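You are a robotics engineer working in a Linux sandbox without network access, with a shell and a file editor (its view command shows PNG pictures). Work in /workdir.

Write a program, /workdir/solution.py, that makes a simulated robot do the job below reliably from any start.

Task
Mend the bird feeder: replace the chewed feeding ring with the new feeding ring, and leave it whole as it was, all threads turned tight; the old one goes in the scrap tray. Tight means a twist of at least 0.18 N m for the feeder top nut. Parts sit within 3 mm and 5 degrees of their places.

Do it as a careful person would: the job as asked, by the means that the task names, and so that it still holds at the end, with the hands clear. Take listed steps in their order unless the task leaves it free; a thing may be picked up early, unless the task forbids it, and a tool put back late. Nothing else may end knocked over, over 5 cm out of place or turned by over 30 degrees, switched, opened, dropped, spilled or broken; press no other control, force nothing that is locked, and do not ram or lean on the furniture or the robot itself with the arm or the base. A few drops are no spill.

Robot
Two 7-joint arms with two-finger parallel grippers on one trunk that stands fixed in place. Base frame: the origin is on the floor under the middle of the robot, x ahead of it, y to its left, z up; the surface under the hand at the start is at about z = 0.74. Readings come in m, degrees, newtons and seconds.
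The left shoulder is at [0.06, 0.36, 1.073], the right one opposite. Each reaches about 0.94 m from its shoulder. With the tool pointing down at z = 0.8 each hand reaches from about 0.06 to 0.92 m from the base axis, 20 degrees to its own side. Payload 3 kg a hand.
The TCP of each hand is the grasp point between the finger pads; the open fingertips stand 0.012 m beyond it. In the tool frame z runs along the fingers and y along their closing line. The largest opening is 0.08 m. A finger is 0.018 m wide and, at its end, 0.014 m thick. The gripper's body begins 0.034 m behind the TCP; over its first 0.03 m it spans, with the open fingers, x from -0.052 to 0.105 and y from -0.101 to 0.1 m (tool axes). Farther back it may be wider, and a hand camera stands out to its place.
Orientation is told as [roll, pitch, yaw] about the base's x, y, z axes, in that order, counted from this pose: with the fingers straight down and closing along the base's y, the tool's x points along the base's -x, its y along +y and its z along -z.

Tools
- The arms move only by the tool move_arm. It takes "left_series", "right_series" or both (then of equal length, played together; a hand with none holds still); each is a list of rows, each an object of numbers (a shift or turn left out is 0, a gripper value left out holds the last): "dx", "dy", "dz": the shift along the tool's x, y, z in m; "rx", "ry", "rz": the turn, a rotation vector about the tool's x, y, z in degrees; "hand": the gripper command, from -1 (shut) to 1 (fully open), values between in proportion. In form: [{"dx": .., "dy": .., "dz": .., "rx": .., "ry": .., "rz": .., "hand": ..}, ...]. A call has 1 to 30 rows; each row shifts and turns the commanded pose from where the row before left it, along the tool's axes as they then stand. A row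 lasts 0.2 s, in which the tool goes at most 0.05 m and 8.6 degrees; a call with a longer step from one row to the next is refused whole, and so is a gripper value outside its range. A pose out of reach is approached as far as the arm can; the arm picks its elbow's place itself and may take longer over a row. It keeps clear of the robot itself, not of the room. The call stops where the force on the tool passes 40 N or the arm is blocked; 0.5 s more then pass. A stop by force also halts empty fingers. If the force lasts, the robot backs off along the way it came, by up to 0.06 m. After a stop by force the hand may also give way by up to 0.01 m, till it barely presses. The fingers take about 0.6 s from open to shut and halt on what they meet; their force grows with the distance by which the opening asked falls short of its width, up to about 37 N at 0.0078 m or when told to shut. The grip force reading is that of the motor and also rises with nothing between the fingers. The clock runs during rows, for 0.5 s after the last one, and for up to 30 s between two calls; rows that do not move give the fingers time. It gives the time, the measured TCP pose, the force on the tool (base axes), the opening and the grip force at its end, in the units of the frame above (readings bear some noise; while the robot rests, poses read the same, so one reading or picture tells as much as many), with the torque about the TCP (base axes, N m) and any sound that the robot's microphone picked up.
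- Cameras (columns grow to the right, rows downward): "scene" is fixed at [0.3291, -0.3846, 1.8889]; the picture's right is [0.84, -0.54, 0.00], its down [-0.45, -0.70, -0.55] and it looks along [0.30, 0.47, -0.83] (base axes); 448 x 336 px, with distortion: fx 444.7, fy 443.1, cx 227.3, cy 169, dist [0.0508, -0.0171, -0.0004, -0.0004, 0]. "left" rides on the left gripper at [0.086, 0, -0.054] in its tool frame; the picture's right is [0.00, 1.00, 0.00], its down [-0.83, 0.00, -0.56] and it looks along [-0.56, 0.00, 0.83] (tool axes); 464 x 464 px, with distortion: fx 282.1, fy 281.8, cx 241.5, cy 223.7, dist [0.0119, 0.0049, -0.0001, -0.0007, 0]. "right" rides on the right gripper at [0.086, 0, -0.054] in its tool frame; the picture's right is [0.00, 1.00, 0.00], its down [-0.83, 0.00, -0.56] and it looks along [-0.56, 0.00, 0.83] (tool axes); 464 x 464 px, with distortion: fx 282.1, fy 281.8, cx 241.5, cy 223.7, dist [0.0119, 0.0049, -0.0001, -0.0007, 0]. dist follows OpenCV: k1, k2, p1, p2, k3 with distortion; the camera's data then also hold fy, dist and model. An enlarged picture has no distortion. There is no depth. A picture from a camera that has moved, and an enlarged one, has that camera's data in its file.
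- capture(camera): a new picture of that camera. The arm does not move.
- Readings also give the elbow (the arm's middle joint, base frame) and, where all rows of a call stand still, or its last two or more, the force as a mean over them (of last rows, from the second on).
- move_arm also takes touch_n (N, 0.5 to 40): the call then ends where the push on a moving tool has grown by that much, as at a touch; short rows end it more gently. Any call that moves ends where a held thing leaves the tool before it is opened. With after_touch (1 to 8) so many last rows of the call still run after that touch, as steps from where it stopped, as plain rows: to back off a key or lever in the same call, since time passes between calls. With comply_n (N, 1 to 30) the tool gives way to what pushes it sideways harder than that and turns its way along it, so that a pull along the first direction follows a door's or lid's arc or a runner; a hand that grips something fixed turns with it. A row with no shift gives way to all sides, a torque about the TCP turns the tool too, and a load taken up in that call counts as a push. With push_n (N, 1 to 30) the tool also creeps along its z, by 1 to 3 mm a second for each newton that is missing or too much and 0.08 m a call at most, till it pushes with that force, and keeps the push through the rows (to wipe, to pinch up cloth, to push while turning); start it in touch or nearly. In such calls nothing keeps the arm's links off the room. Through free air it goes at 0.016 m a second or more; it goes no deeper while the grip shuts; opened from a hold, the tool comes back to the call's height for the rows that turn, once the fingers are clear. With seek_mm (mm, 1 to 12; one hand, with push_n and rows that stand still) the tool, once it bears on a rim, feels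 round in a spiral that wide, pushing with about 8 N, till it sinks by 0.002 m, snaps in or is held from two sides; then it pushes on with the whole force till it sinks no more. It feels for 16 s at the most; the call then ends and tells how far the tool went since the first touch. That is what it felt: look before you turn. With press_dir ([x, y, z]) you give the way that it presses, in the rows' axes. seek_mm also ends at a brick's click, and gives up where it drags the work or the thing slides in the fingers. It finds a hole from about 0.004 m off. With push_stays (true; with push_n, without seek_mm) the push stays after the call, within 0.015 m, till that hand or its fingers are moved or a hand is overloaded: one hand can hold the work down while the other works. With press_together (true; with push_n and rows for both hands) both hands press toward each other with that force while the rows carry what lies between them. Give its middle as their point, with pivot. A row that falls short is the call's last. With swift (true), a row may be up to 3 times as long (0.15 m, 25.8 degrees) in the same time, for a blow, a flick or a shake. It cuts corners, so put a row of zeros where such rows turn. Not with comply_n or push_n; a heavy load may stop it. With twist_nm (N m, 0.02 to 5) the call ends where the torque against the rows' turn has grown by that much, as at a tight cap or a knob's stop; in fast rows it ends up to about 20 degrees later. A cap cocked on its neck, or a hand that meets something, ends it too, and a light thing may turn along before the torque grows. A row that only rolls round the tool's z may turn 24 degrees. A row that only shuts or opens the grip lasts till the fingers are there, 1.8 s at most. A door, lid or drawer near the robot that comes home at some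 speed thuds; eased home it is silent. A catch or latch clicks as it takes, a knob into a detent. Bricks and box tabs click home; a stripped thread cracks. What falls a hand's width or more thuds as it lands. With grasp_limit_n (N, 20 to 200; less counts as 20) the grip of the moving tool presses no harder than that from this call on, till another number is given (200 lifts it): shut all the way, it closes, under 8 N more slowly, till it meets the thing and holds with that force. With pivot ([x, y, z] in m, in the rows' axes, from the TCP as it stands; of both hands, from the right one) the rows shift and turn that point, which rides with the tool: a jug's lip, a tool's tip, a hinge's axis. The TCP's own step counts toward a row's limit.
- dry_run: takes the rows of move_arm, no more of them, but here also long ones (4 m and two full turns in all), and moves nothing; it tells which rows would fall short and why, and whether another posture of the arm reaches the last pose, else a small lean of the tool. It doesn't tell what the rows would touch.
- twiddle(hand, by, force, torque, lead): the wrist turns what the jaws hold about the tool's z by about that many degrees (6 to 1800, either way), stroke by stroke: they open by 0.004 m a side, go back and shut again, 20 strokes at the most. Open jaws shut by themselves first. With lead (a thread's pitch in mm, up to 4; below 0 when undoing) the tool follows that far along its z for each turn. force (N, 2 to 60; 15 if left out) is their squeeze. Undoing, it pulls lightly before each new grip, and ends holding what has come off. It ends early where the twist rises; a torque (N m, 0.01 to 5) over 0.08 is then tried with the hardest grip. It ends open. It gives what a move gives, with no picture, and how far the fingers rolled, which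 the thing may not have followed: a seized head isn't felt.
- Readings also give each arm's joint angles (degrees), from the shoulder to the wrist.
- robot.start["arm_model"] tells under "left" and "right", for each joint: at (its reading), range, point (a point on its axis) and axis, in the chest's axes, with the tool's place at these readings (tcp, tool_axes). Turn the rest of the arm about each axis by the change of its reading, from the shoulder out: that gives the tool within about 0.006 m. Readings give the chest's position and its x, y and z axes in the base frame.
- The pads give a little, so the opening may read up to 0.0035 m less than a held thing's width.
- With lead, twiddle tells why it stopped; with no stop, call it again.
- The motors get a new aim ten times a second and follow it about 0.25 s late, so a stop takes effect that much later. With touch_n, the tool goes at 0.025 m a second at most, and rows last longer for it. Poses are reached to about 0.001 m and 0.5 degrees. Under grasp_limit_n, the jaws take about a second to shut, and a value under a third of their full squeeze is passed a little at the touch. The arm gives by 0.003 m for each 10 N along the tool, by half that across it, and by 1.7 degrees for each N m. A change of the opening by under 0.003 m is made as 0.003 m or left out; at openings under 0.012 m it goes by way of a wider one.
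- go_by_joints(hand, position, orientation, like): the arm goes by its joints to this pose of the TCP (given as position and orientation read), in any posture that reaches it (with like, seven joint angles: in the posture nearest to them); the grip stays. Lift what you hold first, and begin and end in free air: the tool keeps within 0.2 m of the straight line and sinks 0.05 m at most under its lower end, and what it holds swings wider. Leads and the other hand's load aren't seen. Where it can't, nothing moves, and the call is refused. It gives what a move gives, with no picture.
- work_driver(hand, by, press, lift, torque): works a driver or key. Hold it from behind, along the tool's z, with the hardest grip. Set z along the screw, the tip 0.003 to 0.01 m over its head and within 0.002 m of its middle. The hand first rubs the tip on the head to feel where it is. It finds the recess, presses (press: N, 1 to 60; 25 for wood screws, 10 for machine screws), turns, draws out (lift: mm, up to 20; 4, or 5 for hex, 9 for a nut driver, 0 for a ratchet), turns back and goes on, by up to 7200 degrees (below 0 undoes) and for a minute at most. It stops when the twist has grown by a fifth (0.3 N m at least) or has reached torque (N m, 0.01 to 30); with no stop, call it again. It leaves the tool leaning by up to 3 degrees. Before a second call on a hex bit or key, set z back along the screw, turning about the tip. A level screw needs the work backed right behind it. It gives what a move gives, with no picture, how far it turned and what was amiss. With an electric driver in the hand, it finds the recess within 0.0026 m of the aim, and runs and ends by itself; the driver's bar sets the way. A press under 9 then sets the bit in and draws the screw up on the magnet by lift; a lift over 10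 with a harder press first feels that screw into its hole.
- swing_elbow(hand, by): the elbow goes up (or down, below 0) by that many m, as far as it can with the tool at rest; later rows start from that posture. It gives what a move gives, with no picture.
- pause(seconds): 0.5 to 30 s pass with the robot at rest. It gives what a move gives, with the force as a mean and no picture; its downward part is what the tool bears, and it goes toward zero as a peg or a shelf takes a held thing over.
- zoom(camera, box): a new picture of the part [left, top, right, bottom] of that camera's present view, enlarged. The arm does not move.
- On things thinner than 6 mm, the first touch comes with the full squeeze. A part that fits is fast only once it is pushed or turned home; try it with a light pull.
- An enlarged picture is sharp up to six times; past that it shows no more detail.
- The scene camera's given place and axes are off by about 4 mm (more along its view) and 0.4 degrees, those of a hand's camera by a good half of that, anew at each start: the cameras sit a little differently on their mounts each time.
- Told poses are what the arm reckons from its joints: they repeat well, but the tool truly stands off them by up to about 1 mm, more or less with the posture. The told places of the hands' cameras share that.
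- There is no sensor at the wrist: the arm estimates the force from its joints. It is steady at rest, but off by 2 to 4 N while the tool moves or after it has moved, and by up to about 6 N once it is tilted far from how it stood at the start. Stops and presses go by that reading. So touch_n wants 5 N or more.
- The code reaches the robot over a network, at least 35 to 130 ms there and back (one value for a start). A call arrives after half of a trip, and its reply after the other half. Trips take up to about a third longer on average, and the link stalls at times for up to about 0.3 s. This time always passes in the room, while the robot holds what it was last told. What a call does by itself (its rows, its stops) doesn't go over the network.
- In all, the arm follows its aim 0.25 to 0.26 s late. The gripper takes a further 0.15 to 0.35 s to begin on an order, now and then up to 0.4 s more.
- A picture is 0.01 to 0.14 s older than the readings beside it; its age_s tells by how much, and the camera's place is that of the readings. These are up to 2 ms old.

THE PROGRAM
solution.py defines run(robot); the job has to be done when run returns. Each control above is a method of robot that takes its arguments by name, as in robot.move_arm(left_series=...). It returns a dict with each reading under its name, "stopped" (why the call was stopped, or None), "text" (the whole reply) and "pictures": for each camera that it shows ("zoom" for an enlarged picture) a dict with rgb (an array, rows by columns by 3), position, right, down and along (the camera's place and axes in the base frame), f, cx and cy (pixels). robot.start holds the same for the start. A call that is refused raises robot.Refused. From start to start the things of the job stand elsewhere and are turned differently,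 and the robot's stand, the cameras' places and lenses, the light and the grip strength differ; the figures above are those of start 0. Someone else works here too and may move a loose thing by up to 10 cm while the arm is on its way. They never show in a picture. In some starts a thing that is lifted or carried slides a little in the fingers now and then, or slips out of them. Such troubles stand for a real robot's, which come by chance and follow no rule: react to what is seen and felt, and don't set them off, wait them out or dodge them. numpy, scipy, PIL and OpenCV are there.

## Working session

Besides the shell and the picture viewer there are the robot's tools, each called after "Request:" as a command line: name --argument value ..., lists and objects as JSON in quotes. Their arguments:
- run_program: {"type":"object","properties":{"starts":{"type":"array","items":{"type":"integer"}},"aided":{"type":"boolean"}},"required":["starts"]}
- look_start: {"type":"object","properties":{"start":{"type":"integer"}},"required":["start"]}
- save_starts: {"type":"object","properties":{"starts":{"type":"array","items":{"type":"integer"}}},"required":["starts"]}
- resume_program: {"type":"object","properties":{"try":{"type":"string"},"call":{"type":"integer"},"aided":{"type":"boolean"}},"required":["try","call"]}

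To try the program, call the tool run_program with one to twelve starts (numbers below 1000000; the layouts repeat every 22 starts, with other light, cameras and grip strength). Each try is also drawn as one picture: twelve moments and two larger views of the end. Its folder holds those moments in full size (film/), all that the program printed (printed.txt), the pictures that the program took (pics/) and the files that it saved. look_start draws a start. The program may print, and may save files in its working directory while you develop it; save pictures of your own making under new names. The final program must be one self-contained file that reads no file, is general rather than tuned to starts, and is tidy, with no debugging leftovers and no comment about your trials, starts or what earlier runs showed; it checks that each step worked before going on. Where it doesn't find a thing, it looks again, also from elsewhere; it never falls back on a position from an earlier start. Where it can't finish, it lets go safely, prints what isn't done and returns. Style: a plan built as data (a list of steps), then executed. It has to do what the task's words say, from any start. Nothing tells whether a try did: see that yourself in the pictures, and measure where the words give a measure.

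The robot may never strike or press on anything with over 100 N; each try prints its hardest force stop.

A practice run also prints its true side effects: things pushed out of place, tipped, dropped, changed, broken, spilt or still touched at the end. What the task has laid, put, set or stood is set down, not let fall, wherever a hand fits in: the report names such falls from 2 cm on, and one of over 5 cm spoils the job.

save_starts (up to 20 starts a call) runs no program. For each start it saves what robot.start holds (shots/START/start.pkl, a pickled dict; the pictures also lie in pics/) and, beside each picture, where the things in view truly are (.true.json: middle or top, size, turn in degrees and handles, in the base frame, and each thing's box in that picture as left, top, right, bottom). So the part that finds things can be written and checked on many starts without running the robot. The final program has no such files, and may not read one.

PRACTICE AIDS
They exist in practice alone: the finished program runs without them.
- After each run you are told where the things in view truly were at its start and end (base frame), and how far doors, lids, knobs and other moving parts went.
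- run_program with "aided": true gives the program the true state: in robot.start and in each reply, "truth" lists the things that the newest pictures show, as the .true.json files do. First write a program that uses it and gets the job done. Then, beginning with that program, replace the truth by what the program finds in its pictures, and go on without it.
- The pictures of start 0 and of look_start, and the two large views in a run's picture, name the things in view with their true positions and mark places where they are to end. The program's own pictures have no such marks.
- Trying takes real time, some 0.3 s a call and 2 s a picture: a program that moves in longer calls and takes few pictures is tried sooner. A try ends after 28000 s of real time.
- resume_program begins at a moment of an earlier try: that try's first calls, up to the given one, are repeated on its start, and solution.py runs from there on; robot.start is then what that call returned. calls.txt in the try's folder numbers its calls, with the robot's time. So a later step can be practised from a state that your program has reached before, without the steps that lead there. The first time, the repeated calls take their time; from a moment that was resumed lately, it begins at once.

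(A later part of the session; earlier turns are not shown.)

```bash
cd /workdir/dev; cat src/30_vision.py src/35_table.py
```

```text
# ---------------------------------------------------------------- pictures

def camera_pose(picture):
    axes = np.column_stack([picture[k] for k in ('right', 'down', 'along')])
    return Pose(np.array(picture['position'], float), Rotation.from_matrix(axes).as_matrix())


def project(lens, local):
    """Pixels of points given in a camera's axes."""
    x, y = np.moveaxis(local[..., :2] / np.maximum(local[..., 2:], 1e-3), -1, 0)
    if lens.get('dist') is not None:
        k1, k2, p1, p2, _ = lens['dist']
        r2 = np.minimum(x * x + y * y, 2.0)
        gain = 1 + k1 * r2 + k2 * r2 * r2
        x, y = (x * gain + 2 * p1 * x * y + p2 * (r2 + 2 * x * x),
                y * gain + 2 * p2 * x * y + p1 * (r2 + 2 * y * y))
    return np.stack([lens['cx'] + lens['f'] * x, lens['cy'] + lens.get('fy', lens['f']) * y], -1)


def sample(image, pixels):
    """The picture's values at pixels of any array shape."""
    flat = pixels.reshape(-1, 2).astype(np.float32)
    padded = np.resize(flat, (len(flat) // 2000 + 1, 2000, 2))
    values = cv2.remap(image, padded, None, cv2.INTER_LINEAR, borderMode=cv2.BORDER_REPLICATE)
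    return values.reshape(-1, *image.shape[2:])[:len(flat)].reshape(*pixels.shape[:-1], *image.shape[2:])


def in_gripper(points, opening):
    """Which points, in the tool's axes, lie in the fingers or the palm."""
    x, y, z = np.moveaxis(points, -1, 0)
    y, back = np.abs(y) - opening / 2, np.maximum(0, -z - 0.006)
    finger = (np.abs(x) < 0.0115 + 0.2 * back) & (z < 0.0135) & (y > 0.0003) & (y < 0.017 + 1.3 * back)
    return finger | ((z < -0.034) & (np.abs(x) < 0.025))


class View:
    """A picture with its camera's pose and, for a hand's camera, the gripper that may be in the way."""

    def __init__(self, picture, mount_error=None, tool=None, opening=0.0):
        self.lens, self.tool, self.opening = picture, tool, opening
        self.told = camera_pose(picture)
        self.camera = self.told.carry(mount_error or upright(0, 0, 0))
        self.rgb = np.ascontiguousarray(picture['rgb'], np.float32)
        self.tone = np.log(cv2.GaussianBlur(self.rgb, (0, 0), 0.8) + 25)
        self.hsv = cv2.cvtColor(cv2.GaussianBlur(self.rgb, (0, 0), 1.0) / 255, cv2.COLOR_RGB2HSV)
        self.fields = {}

    def pixels(self, points):
        return project(self.lens, self.camera.into(points))

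    def scale(self, point):
        """Pixels to the metre at a point."""
        return self.lens['f'] / max(0.03, self.camera.into(point)[2])

    def framed(self, pixels):
        return np.all((pixels > 3) & (pixels < np.array(self.rgb.shape[1::-1]) - 4), axis=-1)

    def unhidden(self, points, things):
        """Which points neither the things nor the gripper hide."""
        rays = points[:, None] + unit(self.camera.p - points)[:, None] * np.arange(0.001, 0.15, 0.0012)[:, None]
        ahead = self.camera.into(rays)[..., 2] > 0
        hit = np.zeros(ahead.shape, bool)
        for shape, pose in things:
            hit |= shape.blocks(pose.into(rays))
        free = ~(hit & ahead).any(1)
        return free & self.past_gripper(points) if self.tool else free

    def past_gripper(self, points):
        reach = np.minimum(np.linalg.norm(points - self.camera.p, axis=1)[:, None], np.arange(0.06, 0.14, 0.003))
        rays = self.camera.p + unit(points - self.camera.p)[:, None] * reach[..., None]
        return ~in_gripper(self.tool.into(rays), self.opening).any(1)

    def is_colour(self, colour):
        (h0, h1), (s0, s1), (v0, v1) = COLOURS[colour]
        h, s, v = np.moveaxis(self.hsv, -1, 0)
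        return (((h - h0) % 360 <= h1 - h0) & (s >= s0) & (s <= s1) & (v >= v0) & (v <= v1)).astype(np.float32)

    def share(self, colour, points, unseen=0):
        """For each row of points, the share of those in the picture that have the colour."""
        pixels = self.pixels(points)
        seen = self.framed(pixels)
        count = seen.sum(-1)
        return np.where(count >= 6, (sample(self.is_colour(colour), pixels) * seen).sum(-1) / (count + 1e-9), unseen)

    def cover(self, things):
        """A mask of the pixels that the things take up."""
        mask = np.zeros(self.rgb.shape[:2], np.float32)
        for shape, pose in things:
            if self.camera.into(pose.p)[2] > shape.radius:
                outline = np.clip(self.pixels(pose.out(shape.skin(0.01))), -2000, 2000).astype(np.int32)
                cv2.fillConvexPoly(mask, cv2.convexHull(outline), 1)
        return mask

    def contrast(self, points, others):
        """For each row of points, how much their hue differs from that at a row of others, from 0 to 1."""
        here, there = (np.median(sample(self.tone, self.pixels(p)), axis=1) for p in (points, others))
        gap = np.ptp(here - there, axis=1)
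        return gap ** 2 / (gap ** 2 + 0.12 ** 2)

    def edge_field(self, blur):
        """Edge direction (as a doubled angle) times a strength that levels off at 1."""
        blur = round(max(0.3, blur), 1)
        if blur not in self.fields:
            gy, gx = np.gradient(cv2.GaussianBlur(self.tone, (0, 0), blur), axis=(0, 1))
            xx, yy, xy = (gx * gx).sum(2), (gy * gy).sum(2), (gx * gy).sum(2)
            floor = 4 * np.median(xx + yy) + (0.012 / max(1.0, blur)) ** 2
            self.fields[blur] = np.dstack([xx - yy, 2 * xy]) / (xx + yy + floor)[..., None]
        return self.fields[blur]

    def outline(self, model, others):
        """The visible edge points of placed shapes, and their normals in the picture."""
        points, tangents = [], []
        for shape, pose in model:
            p, t = shape.edges(pose.into(self.camera.p))
            points.append(pose.out(p))
            tangents.append(t @ pose.R.T)
        points, tangents = np.vstack(points), np.vstack(tangents)
        keep = self.unhidden(points, model + others)
        along = unit(self.pixels(points + 1e-4 * tangents) - self.pixels(points))
        return points[keep], along[keep, ::-1] * [1, -1]

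    def nearest_edges(self, pixels, normals, reach):
        """For each pixel: how far along its normal the likeliest edge lies, and how clear it is."""
        steps = np.arange(-int(2 * reach) - 3, int(2 * reach) + 4) / 2
        line = pixels[:, None] + normals[:, None] * steps[:, None]
        aside = normals[:, None, ::-1] * [1.5, -1.5]
        profile = sum(sample(self.tone, line + k * aside) for k in (-1, 0, 1)) / 3
        slope = np.linalg.norm(profile[:, 2:] - profile[:, :-2], axis=2)
        left, mid, right = slope[:, :-2], slope[:, 1:-1], slope[:, 2:]
        steps = steps[2:-2]
        clarity = mid ** 2 / (mid ** 2 + 0.04 ** 2) * ((mid >= left) & (mid > right))
        best = np.arange(len(pixels)), np.argmax(clarity * mid ** 0.3 * np.exp(-(steps / reach) ** 2), axis=1)
        bend = np.minimum(left[best] - 2 * mid[best] + right[best], -1e-9)
        return steps[best[1]] + np.clip((left[best] - right[best]) / bend, -1, 1) / 4, clarity[best]


def placed(group, pose):
    """A group is a list of (shape, height over the group's foot); this gives each shape its pose."""
    return [(shape, pose.shifted(pose.axis * lift)) for shape, lift in group]


def scores(view, group, pose, others, offsets, step):
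    """How well edges and colours bear out the group at each offset from a pose: (edges, colours)."""
    model = placed(group, pose)
    points, normals = view.outline(model, others)
    useful = view.framed(view.pixels(points + offsets[::len(offsets) // 30 + 1, None])).any(0)
    keep = np.flatnonzero(useful)[::useful.sum() // 140 + 1]
    pixels = view.pixels(points[keep] + offsets[:, None])
    nx, ny = normals[keep].T
    field = sample(view.edge_field(0.4 * step * view.scale(pose.p + UP * group[-1][1])), pixels)
    seen = view.framed(pixels)
    agree = (field[..., 0] * (nx * nx - ny * ny) + field[..., 1] * 2 * nx * ny) * seen
    edges = agree.sum(1) / np.maximum(seen.sum(1), max(36, 0.5 * len(keep)))
    colours = np.ones(len(offsets))
    for shape, place in model:
        skin = place.out(shape.skin(shape.radius / 3))
        shows = view.unhidden(skin, model + others)
        if shows.mean() > 0.15 or len(model) == 1:
            skin = skin[shows][::shows.sum() // 40 + 1]
            colours = np.minimum(colours, view.share(shape.colour, skin + offsets[:, None], 1))
    return edges, colours


def fit(views, group, pose, others, slack, reach=0.002, calibrate=False):
    """Slide a group onto the edges in the views.

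    slack: how far it may plausibly be off (level, in height, in lean, in yaw; m and degrees).
    With calibrate, the error of the camera's mount is fitted as well. Gives (pose, mount error).
    """
    level, height, lean, yaw = slack
    spread = np.r_[level, level, height, np.radians([lean, lean, yaw]),
                   np.array([0.003] * 3 + [0.005] * 3) * (1 if calibrate else 1e-6)]
    change = np.zeros(12)
    for shrink in (1, 0.6, 0.35, 0.2, 0.2):
        rows, gaps, clarities, widths = [], [], [], []
        for view in views:
            points, normals = view.outline(placed(group, pose), others)
            keep = view.framed(view.pixels(points))
            points, normals = points[keep], normals[keep]
            if not len(points):
                continue
            pixels, local = view.pixels(points), view.camera.into(points)
            width = max(1.5, reach * shrink * view.scale(points.mean(0)))
            gap, clarity = view.nearest_edges(pixels, normals, width)
            pull = np.column_stack([((project(view.lens, local + 1e-5 * e) - pixels) * normals).sum(1) * 1e5
                                    for e in np.eye(3)])
            world = pull @ view.camera.R.T
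            rows.append(np.hstack([world, np.cross(points - pose.p, world), -pull, -np.cross(local, pull)]))
            gaps.append(gap), clarities.append(clarity), widths.append(np.full(len(gap), width))
        if not rows:
            break
        rows, gaps, clarities, widths = np.vstack(rows) * spread, *map(np.concatenate, (gaps, clarities, widths))
        step = np.zeros(12)
        for soft in (1.0, 0.6, 0.4, 0.3):
            weight = clarities / (1 + ((gaps - rows @ step) / (soft * widths)) ** 2) ** 2 / (0.8 * widths) ** 2
            step = np.linalg.solve(rows.T @ (rows * weight[:, None]) + np.eye(12), rows.T @ (weight * gaps) - change)
        change += step
        step *= spread
        pose = Pose(pose.p + step[:3], spin(step[3:6]) @ pose.R)
        for view in views:
            view.camera = view.camera.carry(Pose(step[6:9], spin(step[9:])))
    return pose, views[0].told.inverse().carry(views[0].camera)


def peaks(offsets, values, apart, count):
    """Indices of the best values that lie some way apart."""
    values, best = values.copy(), []
    while len(best) < count and np.isfinite(values).any():
        best.append(np.argmax(values))
        values[np.linalg.norm(offsets - offsets[best[-1]], axis=1) < apart] = -np.inf
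    return best


def agreement(view, group, pose, others):
    """How well edges and colours bear out the group at a pose, each from 0 to 1."""
    return [values[0] for values in scores(view, group, pose, others, np.zeros((1, 3)), 0.0005)]


def locate(view, group, guesses, others, radius, slack):
    """The pose of the group within a radius of one of the guesses, or None."""
    size = max(shape.radius for shape, _ in group)
    step = min(max(radius / 14, 0.0005), size / 6, 0.006)
    offsets, rough = disc(radius, step), []
    for guess in guesses:
        edges, colours = scores(view, group, guess, others, offsets, step)
        merit = edges + 0.5 * np.minimum(colours, 0.6)
        rough += [(merit[i], guess.shifted(offsets[i])) for i in peaks(offsets, merit, size / 2, 2)]
    rough.sort(key=first, reverse=True)
    best, best_merit = None, 0
    for merit, pose in rough[:3]:
        if merit < max(0.2, rough[0][0] - 0.15):
            break
        fine = max(step / 3, 0.0004)
        offsets = disc(5 * fine, fine)
        pose = pose.shifted(offsets[np.argmax(scores(view, group, pose, others, offsets, fine)[0])])
        pose = fit([view], group, pose, others, slack, min(0.002, size / 4))[0]
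        edges, colours = agreement(view, group, pose, others)
        NOTE('locate', view, group, pose, others, edges, colours)
        merit = edges + 0.5 * min(colours, 0.6)
        if edges > group[0][0].least_edges and colours > 0.25 and merit > best_merit:
            best, best_merit = pose, merit
    return best


def port_bearing(view, foot, things):
    """Which way the four ports of an upright feeding ring face, from 0 to 90 degrees."""
    def rims(wider=0.0, onward=0.0):
        phases = np.arange(24) * np.pi / 12 + onward / PORT_RADIUS
        aside, up, _ = around(PORT_RADIUS + wider, 0.0, phases).T
        bearings = np.radians(np.arange(360))[:, None]
        return foot + np.hstack([around(r, PORT_HEIGHT + up, bearings + np.arcsin(aside / r)) for r in RING_WALLS])

    def change(a, b):
        return np.sum((sample(view.tone, view.pixels(a)) - sample(view.tone, view.pixels(b))) ** 2, axis=-1)

    across, along = change(rims(-0.0003), rims(0.0003)), change(rims(0, -0.0003), rims(0, 0.0003))
    seen = view.unhidden(rims().reshape(-1, 3), things).reshape(across.shape)
    agree = seen * (across - along) / (across + along + 0.1 ** 2)
    total, count = (values.reshape(4, 90, -1).sum((0, 2)) for values in (agree, seen))
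    return np.argmax(gaussian_filter1d(total / np.sqrt(count + 1), 1.5, mode='wrap'))


def salience(view, shape, spots, known):
    """How much something new of the shape's colour stands out over each spot, best with bare wood round it."""
    middles = spots[:, None] + UP * min(shape.radius, shape.height / 2)
    inside = middles + disc(0.8 * shape.radius, shape.radius / 3)
    outside = middles + around(shape.radius + 0.03, 0.0, np.arange(24) * np.pi / 12)
    new = 1 - np.minimum(1, 2 * sample(view.cover(known), view.pixels(inside)).mean(1))
    return new * view.share(shape.colour, inside) ** 0.5 * view.share('wood', outside) * view.contrast(inside, outside)


def likely_spots(view, shape, spots, known):
    merit = salience(view, shape, spots, known)
    return [spots[i] for i in peaks(spots, merit, 0.06, 5) if merit[i] > 0.12]


def sift(mask, how, size):
    return cv2.morphologyEx(mask.astype(np.uint8), how, cv2.getStructuringElement(cv2.MORPH_ELLIPSE, (size, size)))


def patches(mask, least):
    """The connected patches of a mask that have at least so many cells."""
    count, labels, stats, _ = cv2.connectedComponentsWithStats(mask, connectivity=4)
    return [(labels == k).astype(np.uint8) for k in range(1, count) if stats[k, cv2.CC_STAT_AREA] >= least]


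def hull(mask):
    return cv2.fillConvexPoly(np.zeros_like(mask), cv2.convexHull(cv2.findNonZero(mask)), 1)


class Table:
    """A map of the bare table top, and of whatever unknown things stand on it."""
    CELL, CORNER, CELLS = 0.005, np.array([0.2, -0.75]), (200, 310)
    TALL = 0.28

    def __init__(self, level, views, things):
        self.level = level
        spots = lattice(*(np.arange(n) * self.CELL + c for n, c in zip(self.CELLS, self.CORNER)), [level])
        # Floor and wall can pass for pale wood, so only full colour counts for the table's extent.
        wooden = patches(self.wood(spots, views, things, 0.6), 1)
        if not wooden:
            raise Trouble('the table does not show')
        top = hull(max(wooden, key=np.sum))
        bare = self.wood(spots, views, things, 0.35) & top
        unknown = np.zeros_like(top)
        for patch in patches(sift(top > bare, cv2.MORPH_OPEN, 11), 1):
            unknown |= hull(patch)
        self.to_edge = cv2.distanceTransform(np.uint8(bare > unknown), cv2.DIST_L2, 5) * self.CELL
        self.to_unknown = np.minimum(cv2.distanceTransform(1 - unknown, cv2.DIST_L2, 5), 200) * self.CELL
        self.top = top

    def wood(self, spots, views, things, fullness):
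        """The cells that lie under a known thing or show as wood, in a large patch, in one of the views."""
        found = np.zeros(len(spots), bool)
        for view in views:
            mask, saturation = view.is_colour('wood') > 0, view.hsv[..., 1]
            mask &= saturation > fullness * np.percentile(np.append(saturation[mask], 0), 75)
            mask = sum(patches(sift(mask, cv2.MORPH_OPEN, 5), 0.04 * mask.size), np.zeros(mask.shape, np.float32))
            mask *= 1 - view.cover(things)
            pixels = view.pixels(spots)
            found |= view.framed(pixels) & (view.camera.into(spots)[:, 2] > 0.05) & (sample(mask, pixels) > 0.5)
        for shape, pose in things:
            found |= np.linalg.norm((spots - pose.p)[:, :2], axis=1) < shape.radius + 0.015
        return sift(sift(found.reshape(self.CELLS), cv2.MORPH_CLOSE, 7), cv2.MORPH_OPEN, 21)

    def spots(self, every):
        """Points on the table top, in every so many cells."""
        cells = np.argwhere(self.top[::every, ::every]) * every
        return np.column_stack([cells * self.CELL + self.CORNER, np.full(len(cells), self.level)])

    def cell(self, points):
        return tuple(np.clip(np.round((points[:, :2] - self.CORNER) / self.CELL), 0, np.array(self.CELLS) - 1)
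                     .astype(int).T)

    def room(self, points):
        """How far points are from the nearest end of the bare top."""
        return self.to_edge[self.cell(points)]

    def distance(self, points):
        """How far points are from the unknown things, which are taken to be tall."""
        return np.hypot(self.to_unknown[self.cell(points)], np.maximum(0, points[:, 2] - self.level - self.TALL))
```

```bash
cd /workdir/dev; cat src/40_arms.py src/45_grips.py
```

```text
# ---------------------------------------------------------------- arms and hands

def tool_axes(yaw, tilt=0.0):
    """Fingers down, then tilted with the camera going up, then turned about the vertical (degrees)."""
    return spin(UP * np.radians(yaw)) @ spin([0, np.radians(tilt), 0]) @ FINGERS_DOWN


def yaw_of(R, near):
    return near + (np.degrees(np.arctan2(-R[0, 1], R[1, 1])) - near + 180) % 360 - 180


class Stance(namedtuple('Stance', 'pose yaw')):
    """A pose of the tool, and its yaw counted through whole turns of the wrist."""

    def shifted(self, by):
        return Stance(self.pose.shifted(by), self.yaw)

    @property
    def standoff(self):
        """From where the open hand looks at a part and comes in to this stance."""
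        return self.shifted(UP * 0.06 - self.pose.axis * [0.035, 0.035, 0])

    def toward(self, goal, share):
        """Part of the way to another stance. The wrist turns before it tilts, and rises before it turns back."""
        a, b = (spin(-UP * np.radians(s.yaw)) @ s.pose.R for s in (self, goal))
        eased = share ** 2 if b[2, 2] > a[2, 2] else 1 - (1 - share) ** 2
        yaw = self.yaw + share * (goal.yaw - self.yaw)
        R = spin(UP * np.radians(yaw)) @ a @ spin(eased * Rotation.from_matrix(a.T @ b).as_rotvec())
        return Stance(Pose(self.pose.p + share * (goal.pose.p - self.pose.p), R), yaw)


def plain(x, y, z, yaw=0.0, tilt=0.0):
    return Stance(Pose(np.array([x, y, z], float), tool_axes(yaw, tilt)), yaw)


class Grip(namedtuple('Grip', 'tilt held width')):
    """A way to hold a part: the tool's tilt, the part's pose in the tool's axes, and the width held."""

    @staticmethod
    def standing(tilt, height, back, width):
        """With the tool's point that high over an upright part's foot, and that far behind its axis."""
        return Grip(tilt, Pose(np.array([back, 0, height]), tool_axes(0, tilt)).inverse(), width)

    def misfit(self, part, yaw):
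        """The turn (a rotation vector) that the tool at that yaw needs to match the lean of the part."""
        axis = tool_axes(yaw, self.tilt) @ self.held.axis
        return unit(np.cross(axis, part.axis) + 1e-9) * angle(axis, part.axis)

    def stance(self, part, yaw):
        """The tool's stance when it holds the part at that pose."""
        R = spin(np.radians(self.misfit(part, yaw))) @ tool_axes(yaw, self.tilt)
        return Stance(Pose(part.p - R @ self.held.p, R), yaw_of(R, yaw))

    def like(self, other):
        return angle(self.held.axis, other.held.axis) < 12 and np.linalg.norm(self.held.p - other.held.p) < 0.008


def box(xs, ys, zs):
    points = lattice(*(np.linspace(lo, hi, int((hi - lo) / 0.02) + 2) for lo, hi in (xs, ys, zs)))
    return points[np.any((points == points.min(0)) | (points == points.max(0)), axis=1)]


PALM = np.vstack([box((-0.021, 0.021), (-0.102, 0.102), (-0.107, -0.036)),
                  box((-0.052, -0.028), (-0.02, 0.02), (-0.085, -0.049)),
                  box((0.072, 0.109), (-0.013, 0.013), (-0.087, -0.053)),
                  *(around(0.048, z, CIRCLE) for z in np.arange(-0.11, -0.25, -0.03))])
WRIST = np.vstack([around(0.12, z, CIRCLE) for z in (-0.21, -0.3)])
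BALL = unit(box((-0.01, 0.015), (-0.01, 0.015), (-0.01, 0.015)) - 0.0025)


def hand_points(opening):
    finger = np.vstack([box((-0.009, 0.009), (0, 0.014), (-0.008, 0.012)),
                        box((-0.011, 0.011), (0.008, 0.027), (-0.036, -0.025))]) + [0, opening / 2, 0]
    return np.vstack([PALM, finger, finger * [1, -1, 1]])


class Arm:
    """The arm's joint model, to tell what it can reach."""

    def __init__(self, start, name):
        model = start['arm_model'][name]
        chest = Pose(np.array(start['chest position']), np.array(start['chest axes']).T)
        self.zero = np.radians(model['at'])
        self.low, self.high = np.radians(model['range']).T
        self.points, self.axes = chest.out(model['point']), unit(np.array(model['axis']) @ chest.R.T)
        self.tool = chest.carry(Pose(np.array(model['tcp']), Rotation.from_matrix(model['tool_axes']).as_matrix().T))
        self.home = Stance(self.tool, yaw_of(self.tool.R, 0))

    def forward(self, angles):
        frame, points, axes = upright(0, 0, 0), [], []
        for point, axis, R in zip(self.points, self.axes, spin(self.axes * (angles - self.zero)[:, None])):
            points.append(frame.out(point)), axes.append(frame.R @ axis)
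            frame = frame.carry(Pose(point - R @ point, R))
        return frame.carry(self.tool), np.array(points), np.array(axes)

    def may_reach(self, point):
        """A quick test that a point on the table lies comfortably within the arm's range."""
        return 0.38 < np.linalg.norm((point - self.points[0])[:2]) < 0.73

    def reach(self, stance):
        """(Least room to a joint limit in degrees, points on the wrist and forearm), or None if out of reach."""
        angles, middle, half = self.zero, (self.low + self.high) / 2, (self.high - self.low) / 2
        for k in range(1, 33):
            goal = self.home.toward(stance, min(1, k / 16)).pose
            tool, points, axes = self.forward(angles)
            error = np.r_[goal.p - tool.p, 0.3 * Rotation.from_matrix(goal.R @ tool.R.T).as_rotvec()]
            jacobian = np.vstack([np.cross(axes, tool.p - points).T, 0.3 * axes.T])
            inverse = jacobian.T @ np.linalg.inv(jacobian @ jacobian.T + 3e-4 * np.eye(6))
            ease = (np.eye(7) - inverse @ jacobian) @ (-0.3 * ((angles - middle) / half) ** 5) * (k < 26)
            angles = np.clip(angles + np.clip(inverse @ error + ease, -0.5, 0.5), self.low, self.high)
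        if np.linalg.norm(error) > 0.001:
            return None
        room = np.degrees(np.minimum(angles - self.low, self.high - angles).min())
        forearm = points[4] + np.array([0, 0.25, 0.5])[:, None] * (points[3] - points[4])
        centres = np.vstack([forearm, points[4] + 0.06 * axes[5], points[4] - 0.06 * axes[5]])
        return room, (centres[:, None] + 0.065 * BALL).reshape(-1, 3)


class Hand:
    """One hand: its moves, its camera and what it holds."""

    def __init__(self, robot, name):
        self.robot, self.name, self.side = robot, name, 1 if name == 'left' else -1
        self.arm = Arm(robot.start, name)
        self.part = self.grip = self.lost = self.mount_error = None
        self.aim = self.arm.home
        self.read(robot.start)
        self.aim = self.stance
        self.lens = robot.start['pictures'][name]
        self.mount = self.pose.inverse().carry(camera_pose(self.lens))

    def read(self, reply):
        R = Rotation.from_euler('xyz', reply[self.name + '_orientation'], degrees=True).as_matrix() @ FINGERS_DOWN
        self.pose = Pose(np.array(reply[self.name + '_position']), R)
        self.stance = Stance(self.pose, yaw_of(R, self.aim.yaw))
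        self.opening = reply[self.name + '_gripper_width']
        self.force = np.array(reply[self.name + '_contact_force'])
        self.torque = np.array(reply[self.name + '_wrist_torque'])
        self.joints = np.array(reply[self.name + '_joint angles'])

    @property
    def load(self):
        """The pose of the part that the hand holds."""
        return self.pose.carry(self.grip.held)

    @property
    def wound(self):
        """Whether the shoulder has wound itself up toward the ends of its joints."""
        return np.abs(self.joints[[0, 2]]).max() > 115

    def points(self):
        """Points on the hand and on what it holds, in the tool's axes."""
        load = [self.grip.held.out(SHAPES[self.part].skin(0.015))] if self.part else []
        return np.vstack([hand_points(self.opening), *load])

    def play(self, rows, end, **options):
        """Run rows that lead to a stance. True if a touch or a twist, as asked for, ended them early."""
        start, roll = self.stance.yaw, self.joints[6]
        reply = self.robot.move_arm(**{self.name + '_series': rows}, **options)
        stopped, self.aim = reply['stopped'] or '', end
        self.read(reply)
        if stopped:
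            self.stance = Stance(self.pose, yaw_of(self.pose.R, start + self.joints[6] - roll))
        NOTE('move', self, reply, options)
        askew = np.degrees(Rotation.from_matrix(end.pose.R.T @ self.pose.R).magnitude())
        short = np.linalg.norm(end.pose.p - self.pose.p)
        if stopped or short > 0.002 or askew > 1.5:
            self.aim = self.stance
        if self.part and ('left the tool' in stopped or self.opening < 0.6 * self.grip.width):
            self.lost, self.part = (self.part, self.load), None
            raise Trouble(f'the {self.lost[0]} slipped out of the fingers')
        if stopped and not options:
            raise Trouble(f'the {self.name} arm was stopped: {stopped}')
        if not stopped and 'push_n' not in options and (short > 0.015 or askew > 10):
            raise OutOfReach(f'the {self.name} arm does not reach')
        return bool(stopped)

    def go(self, *stances, step=0.04, turn=8.0, **options):
        """Move through stances in steps of that size (m, degrees). True if stopped by a touch or a twist."""
        way = [self.aim]
        for goal in stances:
            start, count = way[-1], 1
            while True:
                leg = [start.toward(goal, k / count) for k in range(count + 1)]
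                moves = [self.row(a, b) for a, b in zip(leg, leg[1:])]
                excess = max(max(np.linalg.norm(m[:3]) / step, np.linalg.norm(m[3:]) / turn) for m in moves)
                excess = max(excess, abs(goal.yaw - start.yaw) / count / turn)
                if excess <= 1.001:
                    break
                count = max(count + 1, int(count * excess))
            way += leg[1:]
        way.append(way[-1])
        for index in range(0, len(way) - 1, 30):
            part = way[index:index + 31]
            rows = [dict(zip(('dx', 'dy', 'dz', 'rx', 'ry', 'rz'), self.row(a, b).tolist()))
                    for a, b in zip(part, part[1:])]
            if self.play(rows, part[-1], **options):
                return True
        return False

    @staticmethod
    def row(a, b):
        move = a.pose.inverse().carry(b.pose)
        return np.r_[move.p, Rotation.from_matrix(move.R).as_rotvec(degrees=True)]

    def corrected(self, goal):
        """The stance to aim for so that the tool, which lags its aim a little, comes to the goal."""
        return Stance(Pose(goal.pose.p + self.aim.pose.p - self.pose.p,
                           self.aim.pose.R @ self.pose.R.T @ goal.pose.R), goal.yaw)

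    def settle(self, goal, within):
        """Come to a stance closely, from just above, since the joints stick in very small moves."""
        self.go(goal, step=0.02)
        for _ in range(4):
            miss = goal.pose.p - self.pose.p
            askew = np.degrees(Rotation.from_matrix(goal.pose.R.T @ self.pose.R).magnitude())
            if np.linalg.norm(miss[:2]) <= within and abs(miss[2]) < 0.0015 and askew < 0.7:
                return
            aim = self.corrected(goal)
            self.go(aim.shifted(UP * 0.006), aim, step=0.003)
        if np.linalg.norm(goal.pose.p - self.pose.p) > 0.004:
            raise OutOfReach(f'the {self.name} arm does not reach')

    def unwind(self, stance):
        """Swing, high in the free, to a stance in the arm's plain posture."""
        turns = Rotation.from_matrix(stance.pose.R @ FINGERS_DOWN).as_euler('xyz', degrees=True)
        like = [0, -30, 0, 150, 0, 60, float(np.clip(stance.yaw, -90, 90))]
        reply = self.robot.go_by_joints(hand=self.name, position=stance.pose.p.tolist(), orientation=turns.tolist(),
                                        like=like)
        self.aim = stance
        self.read(reply)
        self.aim = self.stance
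        NOTE('unwound', self.name, self.joints)

    def roll_to(self, yaw, rise=0.0, turn=22.0, **options):
        """Turn about the fingers' own axis, rising along it meanwhile."""
        by = yaw - self.aim.yaw
        count = int(abs(by) / turn) + 1
        rows = [{'rz': -by / count, 'dz': -rise / count}] * count
        end = self.aim.pose.carry(Pose(-UP * rise, spin(-UP * np.radians(by))))
        return self.play(rows, Stance(end, yaw), **options)

    def feel_in(self, direction):
        """Press the part, which bears on a rim, that way and feel round for the opening."""
        self.play([{}] * 3, self.aim, push_n=7, seek_mm=3, press_dir=(direction @ self.pose.R).tolist())
        self.aim = self.stance

    def wait(self, seconds):
        self.read(self.robot.pause(seconds=seconds))

    def open(self, width=0.08):
        self.part = None
        self.play([{'hand': float(min(1, width / 0.04 - 1))}], self.aim)

    def shut(self, part, grip):
        """Close the fingers gently on a part, then grip it firmly."""
        self.play([{'hand': grip.width / 0.04 - 1}, {'hand': -1}], self.aim)
        if abs(self.opening - grip.width) > 0.004:
            raise Trouble(f'the fingers did not get the {part}')
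        self.part, self.grip = part, grip

    def look(self, points=None):
        """A picture of the hand's camera, enlarged on the points if there are any."""
        if points is None:
            picture = self.robot.capture(camera=self.name)['pictures'][self.name]
        else:
            size = np.array(self.lens['rgb'].shape[1::-1])
            pixels = project(self.lens, self.pose.carry(self.mount).into(points))
            half = np.clip(np.ptp(pixels, axis=0).max() / 2 + 10, size.min() / 12, size.min() / 2)
            centre = np.clip((pixels.min(0) + pixels.max(0)) / 2, half, size - half)
            frame = [int(v) for v in (*(centre - half), *(centre + half))]
            picture = self.robot.zoom(camera=self.name, box=frame)['pictures']['zoom']
        return View(picture, self.mount_error, self.pose, self.opening)


# ---------------------------------------------------------------- grips

# The rod stands too tall for a hand over the rings and the tube, so these are held from the side.
GRIPS = {
    'nut': Grip.standing(0, 0.014, 0, 0.0255),
    'roof': Grip.standing(0, 0.0385, 0, 0.0245),
    'collar': Grip.standing(0, 0.0195, 0, 0.0525),
    'tube': Grip.standing(65, 0.063, 0.0035, 0.047),
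    'old ring': Grip.standing(65, 0.036, 0.0035, 0.0555),
    'new ring': Grip.standing(65, 0.036, 0.0035, 0.0555),
}
RING_FROM_ABOVE = Grip.standing(0, 0.026, 0, 0.0555)
TILTS = (0, -25, 25, 48, 65)
# Where along its axis a loose part is taken when its usual grip cannot be had.
WAIST = {'nut': 0.012, 'roof': 0.0385, 'collar': 0.014, 'tube': 0.055, 'old ring': 0.028, 'new ring': 0.028}


def landing(name, grip):
    """How to put down a part held like that so that it stands, or else comes nearest to standing.

    Gives (the degrees by which it falls short of that, a grip whose part is the spot on the table).
    """
    shape, hand, options = SHAPES[name], hand_points(grip.width + 0.014), []
    corners = grip.held.out(shape.corners())
    for tilt in range(-25, 66):
        R = tool_axes(0, tilt)
        lean, foot, lowest = angle(R @ grip.held.axis, UP), np.min(corners @ R[2]), np.min(hand @ R[2])
        rest = 0 if lean < 25 else 90 if abs(lean - 90) < 10 else 180
        spot = R @ grip.held.out(UP * shape.height / 2) * [1, 1, 0] + UP * min(foot, lowest)
        cost = rest + abs(lean - rest) + 4000 * max(0, foot - lowest)
        options.append((cost, Grip(tilt, Pose(-spot, R).inverse(), grip.width)))
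    return min(options, key=first)


def any_grips(name, lean):
    """Grips across a loose part that lies at a lean, with those first after which it can be stood up."""
    shape, width, grips = SHAPES[name], GRIPS[name].width, []
    on_end = not 10 < lean < 170
    for yaw, tilt in itertools.product(range(0, 360, 360 if on_end else 45 if lean > 140 else 180), TILTS):
        part = shape.resting(180 * round(lean / 180) if on_end else lean, yaw)
        waist = part.out(UP * WAIST[name])
        for rise in np.arange(0, shape.height - waist[2] + 0.003 if on_end else 0.005, 0.001):
            tool = Pose(waist + UP * rise, tool_axes(0, tilt))
            hand = tool.out(hand_points(width + 0.01))
            if hand[:, 2].min() > 0.002 and shape.distance(part.into(hand)).min() > 0:
                grips.append(Grip(tilt, tool.inverse().carry(part), width))
                break
    return sorted(grips, key=lambda grip: round(landing(name, grip)[0] / 20))
```

```bash
cd /workdir/dev; cat src/50_bench.py
```

```text
# ---------------------------------------------------------------- the bench: what is where

LOOKOUTS = [(0.42, 0.42), (0.62, 0.40), (0.60, 0.14), (0.42, 0.16)]
REST = (0.36, 0.46)
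# From where a part is seen all round: yaws to choose from, tilt, height over the part's middle.
SIDES = [((-100, -130, -70), 0, 0.135), ((-10, -35, 15), 0, 0.095), ((75, 50, 95), 0, 0.095),
         ((110, 90, 70), 50, 0.125)]
# How far a guess may be off, as `fit` takes it.
STANDING, FALLEN = (0.01, 0.003, 1.5, 10), (0.01, 0.005, 8, 8)
CLOSE_UP, IN_HAND = (0.003, 0.002, 1.0, 3), (0.003, 0.003, 2.5, 1)
LOOKALIKE = {'dish': 'tray', 'tray': 'dish', 'old ring': 'new ring', 'new ring': 'old ring'}

Approach = namedtuple('Approach', 'merit hand grip stance')


class Bench:
    """Finds the things, keeps track of them, and plans where hands and parts have room."""

    def __init__(self, robot):
        self.robot = robot
        self.mishaps = (Trouble, robot.Refused, ValueError)   # the last: a picture with nothing to measure in it
        self.hands = [Hand(robot, 'left'), Hand(robot, 'right')]
        self.level, self.table = 0.74, None
        self.stack = ['dish', 'rod', 'old ring', 'tube', 'collar', 'roof', 'nut']
        self.at = {}
        self.ports = {'old ring': 0, 'new ring': 0}   # which way they faced when the ring was last seen on the dish

    # -- what is known

    def things(self, without=()):
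        poses = {**self.at, **{hand.part: hand.load for hand in self.hands if hand.part}}
        return [(SHAPES[name], pose) for name, pose in poses.items() if name not in without]

    def seat(self, name):
        dish = self.at['dish']
        return Pose(dish.out(UP * SEAT[name]), dish.R)

    def middle(self, name, pose=None):
        return (pose or self.at[name]).out(UP * SHAPES[name].height / 2)

    def off_axis(self, point):
        """How far a point is from the feeder's axis."""
        return np.linalg.norm(self.at['dish'].into(point)[:2])

    def ground(self, name, point):
        """The height of what a loose part at a point lies on: the floor of the dish or the tray, or the table."""
        for vessel, floor in (('dish', SEAT['rod']), ('tray', Tray.floor)):
            if name in GRIPS and vessel in self.at and np.linalg.norm((point - self.at[vessel].p)[:2]) < 0.06:
                return self.level + floor
        return self.level

    def members(self, name):
        return list(self.stack) if name == 'dish' else [name]

    def group(self, name):
        if name != 'dish':
            return [(SHAPES[name], 0.0)]
        shown = [n for n in self.stack if n in ('dish', 'rod') or n in self.stack[-2:]]
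        return [(SHAPES[n], self.at['dish'].into(self.at[n].p)[2] if n in self.at else SEAT[n]) for n in shown]

    def note(self, name, pose):
        """Record where a thing was seen; the dish takes its stack along. Gives how far it is from the record."""
        if pose.lean < 0.8:
            pose = Pose(pose.p, spin(UP * np.arctan2(pose.R[1, 0], pose.R[0, 0])))
        old = self.at.get(name)
        if name == 'dish':
            for n in self.stack[1:]:
                self.at[n] = pose.carry(old.inverse().carry(self.at[n]) if old else upright(0, 0, SEAT[n]))
        self.at[name] = pose
        return np.linalg.norm(pose.p - old.p) if old else np.inf

    # -- looking

    def lookout(self, hand, x, y):
        self.travel(hand, plain(x, y * hand.side, self.level + 0.32))
        return hand.look()

    def scene(self):
        return View(self.robot.capture(camera='scene')['pictures']['scene'])

    def guesses(self, name, points, lean=180):
        """The poses, up to a lean, that a thing may have on the table under one of the points."""
        rests = [rest for rest in SHAPES[name].rests() if rest.lean <= lean + 1]
        return [rest.shifted([*point[:2], self.ground(name, point)]) for point in points for rest in rests]

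    def spot_in(self, view, name, lean=180):
        """Look for a thing anywhere on the table. Gives (how clearly it shows, its pose), or None."""
        shape, group, others = SHAPES[name], self.group(name), self.things(self.members(name))
        spots, known = self.table.spots(2), self.things([*self.members(name), 'dish', 'tray'])
        if name in self.at:
            spots = likely_spots(view, shape, spots[self.table.distance(spots) > 0], known) + [self.middle(name)]
        else:
            spots = likely_spots(view, shape, spots, [])
        poses = [locate(view, group, self.guesses(name, spots, 0 if shape.clear else lean), others, 0.05, STANDING)]
        if shape.clear:   # on its side it is easily matched by the grain of the wood, so only the best spots count
            poses += [locate(view, group, self.guesses(name, [spot]), others, 0.02, STANDING) for spot in spots[:2]]
        if name in GRIPS and name in self.at:
            poses.append(locate(view, group, [self.seat(name)], others, 0.006, STANDING))
        poses = [pose for pose in poses if pose and not self.mistaken(name, pose)]
        return max(((agreement(view, group, pose, others)[0], pose) for pose in poses), key=first, default=None)

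    def mistaken(self, name, pose):
        """Whether a sighting lies on another thing that could pass for this one."""
        loose = [other for other in GRIPS if other != name and other not in self.stack]
        return any(np.linalg.norm((self.middle(name, pose) - self.middle(other))[:2]) < 1.2 * SHAPES[other].radius
                   for other in (loose if SHAPES[name].clear else [LOOKALIKE.get(name)]) if other in self.at)

    def support(self, name, pose, sightings):
        """How clearly the sightings, taken together, show a thing at that place."""
        apart = [np.linalg.norm(self.middle(name, other) - self.middle(name, pose)) for _, other in sightings]
        return sum((clarity - 0.2) * max(0, 1 - (d / 0.03) ** 2) for (clarity, _), d in zip(sightings, apart))

    def survey(self):
        """Find the feeder, the new ring and the tray, and map the table."""
        views = []
        for hand in self.hands:
            hand.go(hand.stance.shifted(UP * max(0, self.level + 0.3 - hand.pose.p[2])))
        for hand in self.hands[::-1]:
            self.clear_for(hand)
            views += [self.lookout(hand, *spot) for spot in LOOKOUTS]
        self.rest(self.hands[0])
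        self.table, scene = Table(self.level, views, []), self.scene()
        for name in ('dish', 'new ring', 'tray'):
            for lean in (0, 180):
                sightings = [s for s in (self.spot_in(view, name, lean) for view in [*views, scene]) if s]
                if any(self.support(name, pose, sightings) > 0.6 for _, pose in sightings):
                    break
            if not sightings:
                raise Trouble(f'the {name} is nowhere to be seen')
            self.note(name, max(sightings, key=lambda s: self.support(name, s[1], sightings))[1])
            NOTE('found', self, name, len(sightings), round(self.support(name, self.at[name], sightings), 2))
        self.table = Table(self.level, views, self.things())
        NOTE('map', self)
        self.hands.sort(key=lambda h: -h.side * (self.at['dish'].p[1] + self.at['new ring'].p[1]))

    def search(self, hand, name):
        """Find a thing that is not where it was. Clear sightings are followed up at once, faint ones at the end."""
        last, faint = self.at[name], []
        for view in self.views_for(hand, self.middle(name)):
            sighting = self.spot_in(view, name)
            NOTE('sighted', self, name, sighting)
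            if sighting:
                clarity, pose = sighting
                faint.append((clarity - max(0, np.linalg.norm((pose.p - last.p)[:2]) - 0.15), pose))
                if self.support(name, pose, faint) > 0.4 and self.confirm(hand, name, faint.pop()[1]):
                    return
        if not any(self.confirm(hand, name, pose) for _, pose in sorted(faint, key=first, reverse=True)[:3]):
            raise Trouble(f'the {name} is nowhere to be seen')

    def confirm(self, hand, name, pose):
        """Go and see whether a thing is at a pose, and if so, record it."""
        last = self.at[name]
        self.note(name, pose)
        if name in GRIPS:
            found = any(self.examine(h, name) for h in self.hands if not h.part)
        else:
            for stance in self.viewpoints(hand, pose.p, 0.26)[:1]:
                self.clear_for(hand)
                self.travel(hand, stance)
            found = self.close_up(hand, name, 0.02) is not None
        if not found:
            self.note(name, last)
        return found

    def views_for(self, hand, point):
        """Ever more views: from here, from over the point, from the lookouts, and from the scene camera."""
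        yield hand.look()
        for stance in self.viewpoints(hand, point, 0.26)[::4][:2]:
            self.clear_for(hand)
            self.travel(hand, stance)
            yield hand.look()
        for other in sorted(self.hands, key=lambda h: -h.side * point[1]):
            if not other.part:
                for x, y in sorted(LOOKOUTS, key=lambda s: np.hypot(point[0] - s[0], point[1] - s[1] * other.side)):
                    self.clear_for(other)
                    yield self.lookout(other, x, y)
            self.rest(other)
        yield self.scene()

    def viewpoints(self, hand, point, height):
        """Stances at a height over the table from which the camera looks down on a point, the handiest first."""
        tilt = hand.grip.tilt if hand.part else 0
        yaws = sorted(self.yaws(hand, tilt)[::2], key=lambda yaw: abs(yaw - hand.aim.yaw))
        stances = [plain(*point[:2], self.level + height, yaw, tilt) for yaw in yaws]
        stances = [s.shifted(s.pose.R[:, 0] * [-0.03, -0.03, 0]) for s in stances]
        return [s for s in stances if self.can_stand(hand, s)]

    def close_up(self, hand, name, radius=0.008):
        """Measure a thing where it is thought to be. Gives how far off it was, or None if it is not there."""
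        guess, group = self.at[name], self.group(name)
        view = hand.look(np.vstack([pose.out(shape.skin(0.01)) for shape, pose in placed(group, guess)]))
        pose = locate(view, group, [guess], self.things(self.members(name)), radius, CLOSE_UP)
        NOTE('seen', self, name, pose)
        if not pose:
            return None
        moved = self.note(name, pose)
        if name in self.ports and name in self.stack:
            self.ports[name] = port_bearing(view, pose.p, self.things())
            NOTE('ports', name, self.ports[name])
        return moved

    def inspect(self, hand):
        """Measure how the part sits in the fingers. Gives its pose."""
        name = hand.part
        view = hand.look(np.vstack([hand.load.out(SHAPES[name].skin(0.01)) - UP * sag for sag in (0, 0.005)]))
        for sags, tilts in (((-0.002, 0, 0.002, 0.005), (0,)), (np.arange(-0.006, 0.02, 0.003), range(-24, 25, 8))):
            guesses = [hand.pose.carry(Pose(np.zeros(3), spin([0, np.radians(tilt), 0]))).carry(hand.grip.held)
                       .shifted(-UP * sag) for sag in sags for tilt in tilts]
            pose = locate(view, self.group(name), guesses, self.things([name]), 0.004, IN_HAND)
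            NOTE('held', self, hand, pose)
            if pose:
                hand.grip = hand.grip._replace(held=hand.pose.inverse().carry(pose))
                return pose
        raise Trouble(f'the {name} does not show between the fingers')

    def views_round(self, hand, name):
        """Close views of a part from several sides; none if the hand cannot get to enough of them."""
        middle, stances = self.middle(name), []
        inward = unit((hand.arm.points[0] - middle) * [1, 1, 0])
        for yaws, tilt, height in SIDES:
            choice = [plain(*middle + UP * (height + rise) + inward * back, yaw * hand.side, tilt)
                      for back, rise, yaw in itertools.product((0, 0.05, 0.1), (0, 0.06), yaws)]
            choice = (s.shifted(s.pose.axis * [-0.08, -0.08, 0]) for s in choice)
            stances += itertools.islice((s for s in choice if self.can_stand(hand, s)), 1)
        if len(stances) < 3:
            return []
        self.clear_for(hand)
        views = []
        for stance in stances:
            with contextlib.suppress(OutOfReach):
                self.travel(hand, stance)
            views.append(hand.look(middle + around(SHAPES[name].size + 0.02, 0.0, CIRCLE)))
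        return views

    def examine(self, hand, name):
        """Measure a part from several sides. False if it is not there.

        The first time, this also tells how the hand's camera really sits on its mount.
        """
        shape, group, others = SHAPES[name], self.group(name), self.things([name])
        mounted, on_rod = name in self.stack, self.off_axis(self.middle(name)) < 0.02
        if on_rod and not mounted:
            self.at[name] = self.seat(name)
        views, slack = self.views_round(hand, name), STANDING if mounted else FALLEN
        guesses = [self.at[name].shifted(UP * lift) for lift in (-0.008, -0.004, 0, 0.004, 0.008)]
        guesses += [] if on_rod else self.guesses(name, [self.middle(name)])
        seen = [p for p in (locate(view, group, guesses, others, 0.025, slack) for view in views) if p]
        if len(seen) < 2:
            return False
        middle, results = np.median([self.middle(name, p) for p in seen], axis=0), []
        leans = [p.R for p in seen] + [p.R * [1, -1, -1] for p in seen if max(shape.leans) > 150 and not on_rod]
        for k, R in enumerate(leans):
            if any(angle(R[:, 2], other[:, 2]) < 10 for other in leans[:k]):
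                continue
            pose, trial = Pose(middle - R[:, 2] * shape.height / 2, R), [copy.copy(view) for view in views]
            for reach in np.minimum((0.01, 0.005, 0.002), shape.radius / 3):
                pose, error = fit(trial, group, pose, others, slack, reach, not hand.mount_error)
            clarities = np.sort([agreement(view, group, pose, others)[0] for view in trial])
            afloat = 0 if on_rod else abs(pose.out(shape.corners())[:, 2].min() - self.ground(name, middle))
            results.append((clarities.mean() - 20 * max(0, afloat - 0.002), clarities, pose, error))
        _, clarities, pose, error = max(results, key=first)
        NOTE('examined', self, name, hand, results, pose, error, views)
        if clarities[-3] < 0.4:
            return False
        hand.mount_error = error
        if mounted:
            self.note('dish', pose.carry(self.at[name].inverse()).carry(self.at['dish']))
        else:
            self.note(name, pose)
            self.stack += [name] * bool(on_rod)
        return True

    def measure_feeder(self):
        if not self.examine(self.hands[0], 'roof'):
            self.search(self.hands[0], 'dish')
            raise Trouble('the feeder is not where it was')
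        dish = self.at['dish']
        self.level = self.table.level = dish.p[2] - SHAPES['dish'].resting(dish.lean).p[2]

    # -- room to move

    def gap(self, points, without=()):
        """How near points come to the known things. Hands come and go from above, so the room under one is taken."""
        return min([0.06] + [shape.distance(pose.into(np.maximum(points, [-9, -9, pose.p[2]]))).min()
                             for shape, pose in self.things(without)
                             if np.linalg.norm(points[:, :2] - pose.p[:2], axis=1).min() < shape.radius + 0.1])

    def clearance(self, points, without=()):
        return min(self.gap(points, without), self.table.distance(points).min())

    def rest(self, hand):
        yaw, tilt = (110 * hand.side, hand.grip.tilt) if hand.part and hand.grip.tilt > 45 else (0, 0)
        stance = plain(REST[0], REST[1] * hand.side, self.level + 0.33, yaw, tilt)
        try:
            if np.linalg.norm(hand.pose.p - stance.pose.p) > 0.03:
                self.travel(hand, stance)
        except OutOfReach:
            if not hand.wound or hand.pose.p[2] < self.level + 0.2:
                raise
        if hand.wound:
            hand.unwind(stance)

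    def clear_for(self, hand):
        """Draw the other hand back, and this one too if its arm has to unwind."""
        for other in self.hands:
            if other is not hand or other.wound:
                self.rest(other)

    def travel(self, hand, goal):
        """Go to a stance, over the known things on the way and round the unknown ones."""
        points = hand.points()
        for detour in (0, 0.04, 0.08, 0.12):
            route = [hand.aim, *[hand.aim.toward(goal, 0.5).shifted([-detour, 0, 0])] * (detour > 0), goal]
            poses = [a.toward(b, k / 14).pose for a, b in zip(route, route[1:]) for k in range(15)]
            room = [self.table.distance(pose.out(points)).min() if self.table else 1 for pose in poses]
            if min(room) > min(0.025, room[0], room[-1]) - 0.006:
                break
        way = np.vstack([pose.out(np.vstack([points, WRIST])) - UP * pose.p[2] for pose in poses])
        height = max(min(hand.aim.pose.p[2], goal.pose.p[2]), self.level + 0.02 - way[:, 2].min())
        while height < self.level + 0.3 and self.gap(way + UP * height, [hand.part]) < 0.025:
            height += 0.01
        route = [s.shifted(UP * max(0, height - s.pose.p[2])) for s in route] + [goal]
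        hand.go(*(b for a, b in zip([hand.aim, *route], route) if np.abs(hand.row(a, b)).max() > 1e-6),
                step=0.035 if hand.part else 0.045)

    def yaws(self, hand, tilt):
        return np.arange(80, 150, 10) * hand.side if tilt > 45 else np.arange(-180, 100, 15)

    def in_reach(self, hand, stance, above):
        """Whether the arm gets to a stance with room for its wrist, and to a height above it."""
        reach = hand.arm.reach(stance)
        return bool(reach and reach[0] > 8 and reach[1][:, 2].min() > self.level + 0.015
                    and self.clearance(reach[1], [hand.part]) > 0.005 and hand.arm.reach(stance.shifted(UP * above)))

    def can_stand(self, hand, stance):
        """Whether the hand, with what it holds, can stand there in the free."""
        return (self.clearance(stance.pose.out(hand.points()), [hand.part]) > 0.015
                and self.in_reach(hand, stance, max(0.02, self.level + 0.26 - stance.pose.p[2])))

    def approach(self, hands, grip, pose, without, room=0.006, holding=False, also=None):
        """The best way for one of the hands to have a part at a pose in that grip (and pass a test), or None."""
        ways = self.approaches(hands, grip, pose, without, room, holding)
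        return next((way for way in ways if not also or also(way.stance.yaw)), None)

    def approaches(self, hands, grip, pose, without, room, holding=False):
        """All the ways to have a part at a pose in that grip, the best first."""
        points, options = hand_points(grip.width + 0.014 if holding else 0.08), []
        for rank, hand in enumerate(hands):
            for yaw in self.yaws(hand, grip.tilt):
                misfit = np.linalg.norm(grip.misfit(pose, yaw))
                if misfit > 35:
                    continue
                stance = grip.stance(pose, yaw)
                gap = min(self.clearance(s.pose.out(points), without) for s in (stance, stance.standoff))
                # A part that stays on its side is laid askew, so that it can be taken again from either end.
                liked = 110 * hand.side if grip.tilt > 45 else 45 if hand.part and hand.load.lean > 70 else 0
                if gap >= room and (holding or stance.pose.out(points)[:, 2].min() > self.level - 0.0005):
                    merit = min(gap, 0.03) - 0.0001 * abs(yaw - liked) - 0.0005 * misfit - 0.02 * rank
                    options.append(Approach(merit, hand, grip, stance))
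        for option in sorted(options, key=lambda o: -o.merit):
            above = max(0.1, self.level + 0.24 - option.stance.pose.p[2])
            if self.in_reach(option.hand, option.stance, above):
                yield option

    def lanes(self, name):
        """The room that hand and wrist will need to hold the rings and the tube from the side, as points."""
        hand, lanes = self.hands[0], [np.array([[0, 0, 9.0]])]
        needs = [('new ring', self.seat('new ring'), self.stack)] * ('new ring' not in self.stack)
        needs += [(n, self.at[n], [n]) for n in ('new ring', 'tube') if n != name and n not in self.stack]
        for part, pose, without in needs:
            way = self.approach([hand], GRIPS[part], pose, [*without, name])
            if way:
                lanes += [s.pose.out(hand_points(0.08)) for s in (way.stance, way.stance.standoff)]
                lanes.append(hand.arm.reach(way.stance)[1])
        return np.vstack(lanes)

    def parking(self, hand, near, takers, avoid=()):
        """A free spot near a point for the hand's part, where one of the takers (hand, grip) can have it later."""
        name = hand.part
        shape, lanes, spots = SHAPES[name], self.lanes(name), self.table.spots(4)
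        short, grip = landing(name, hand.grip)
        room = self.table.room(spots)
        for thing, pose in self.things([name]):
            room = np.minimum(room, np.linalg.norm((spots - pose.p)[:, :2], axis=1) - thing.radius)
        for spot in avoid:
            room = np.minimum(room, np.linalg.norm(spots - spot, axis=1) - 0.03)
        room -= shape.radius if short < 45 else shape.size + 0.01
        cost = np.linalg.norm((spots - near)[:, :2], axis=1) - 2 * np.minimum(room, 0.06)
        if 90 in shape.leans:   # it would roll if it fell, so it is kept well away from the table's edge
            cost -= 2 * np.minimum(self.table.room(spots), 0.22)
        demands = [(0.025, lanes), (0.012, lanes), (0.012, lanes[:1])]
        for (margin, keep_clear), (taker, next_grip) in itertools.product(demands, takers):
            for spot in spots[room > margin][np.argsort(cost[room > margin])]:
                pose = upright(*spot)
                if (hand.arm.may_reach(spot) and taker.arm.may_reach(spot)
                        and shape.distance(pose.into(keep_clear)).min() > margin
                        and self.approach([hand], grip, pose, [name], margin, holding=True)
                        and self.approach([taker], next_grip, pose, [name], margin)):
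                    return pose
        raise Trouble(f'there is no free spot for the {name}')
```

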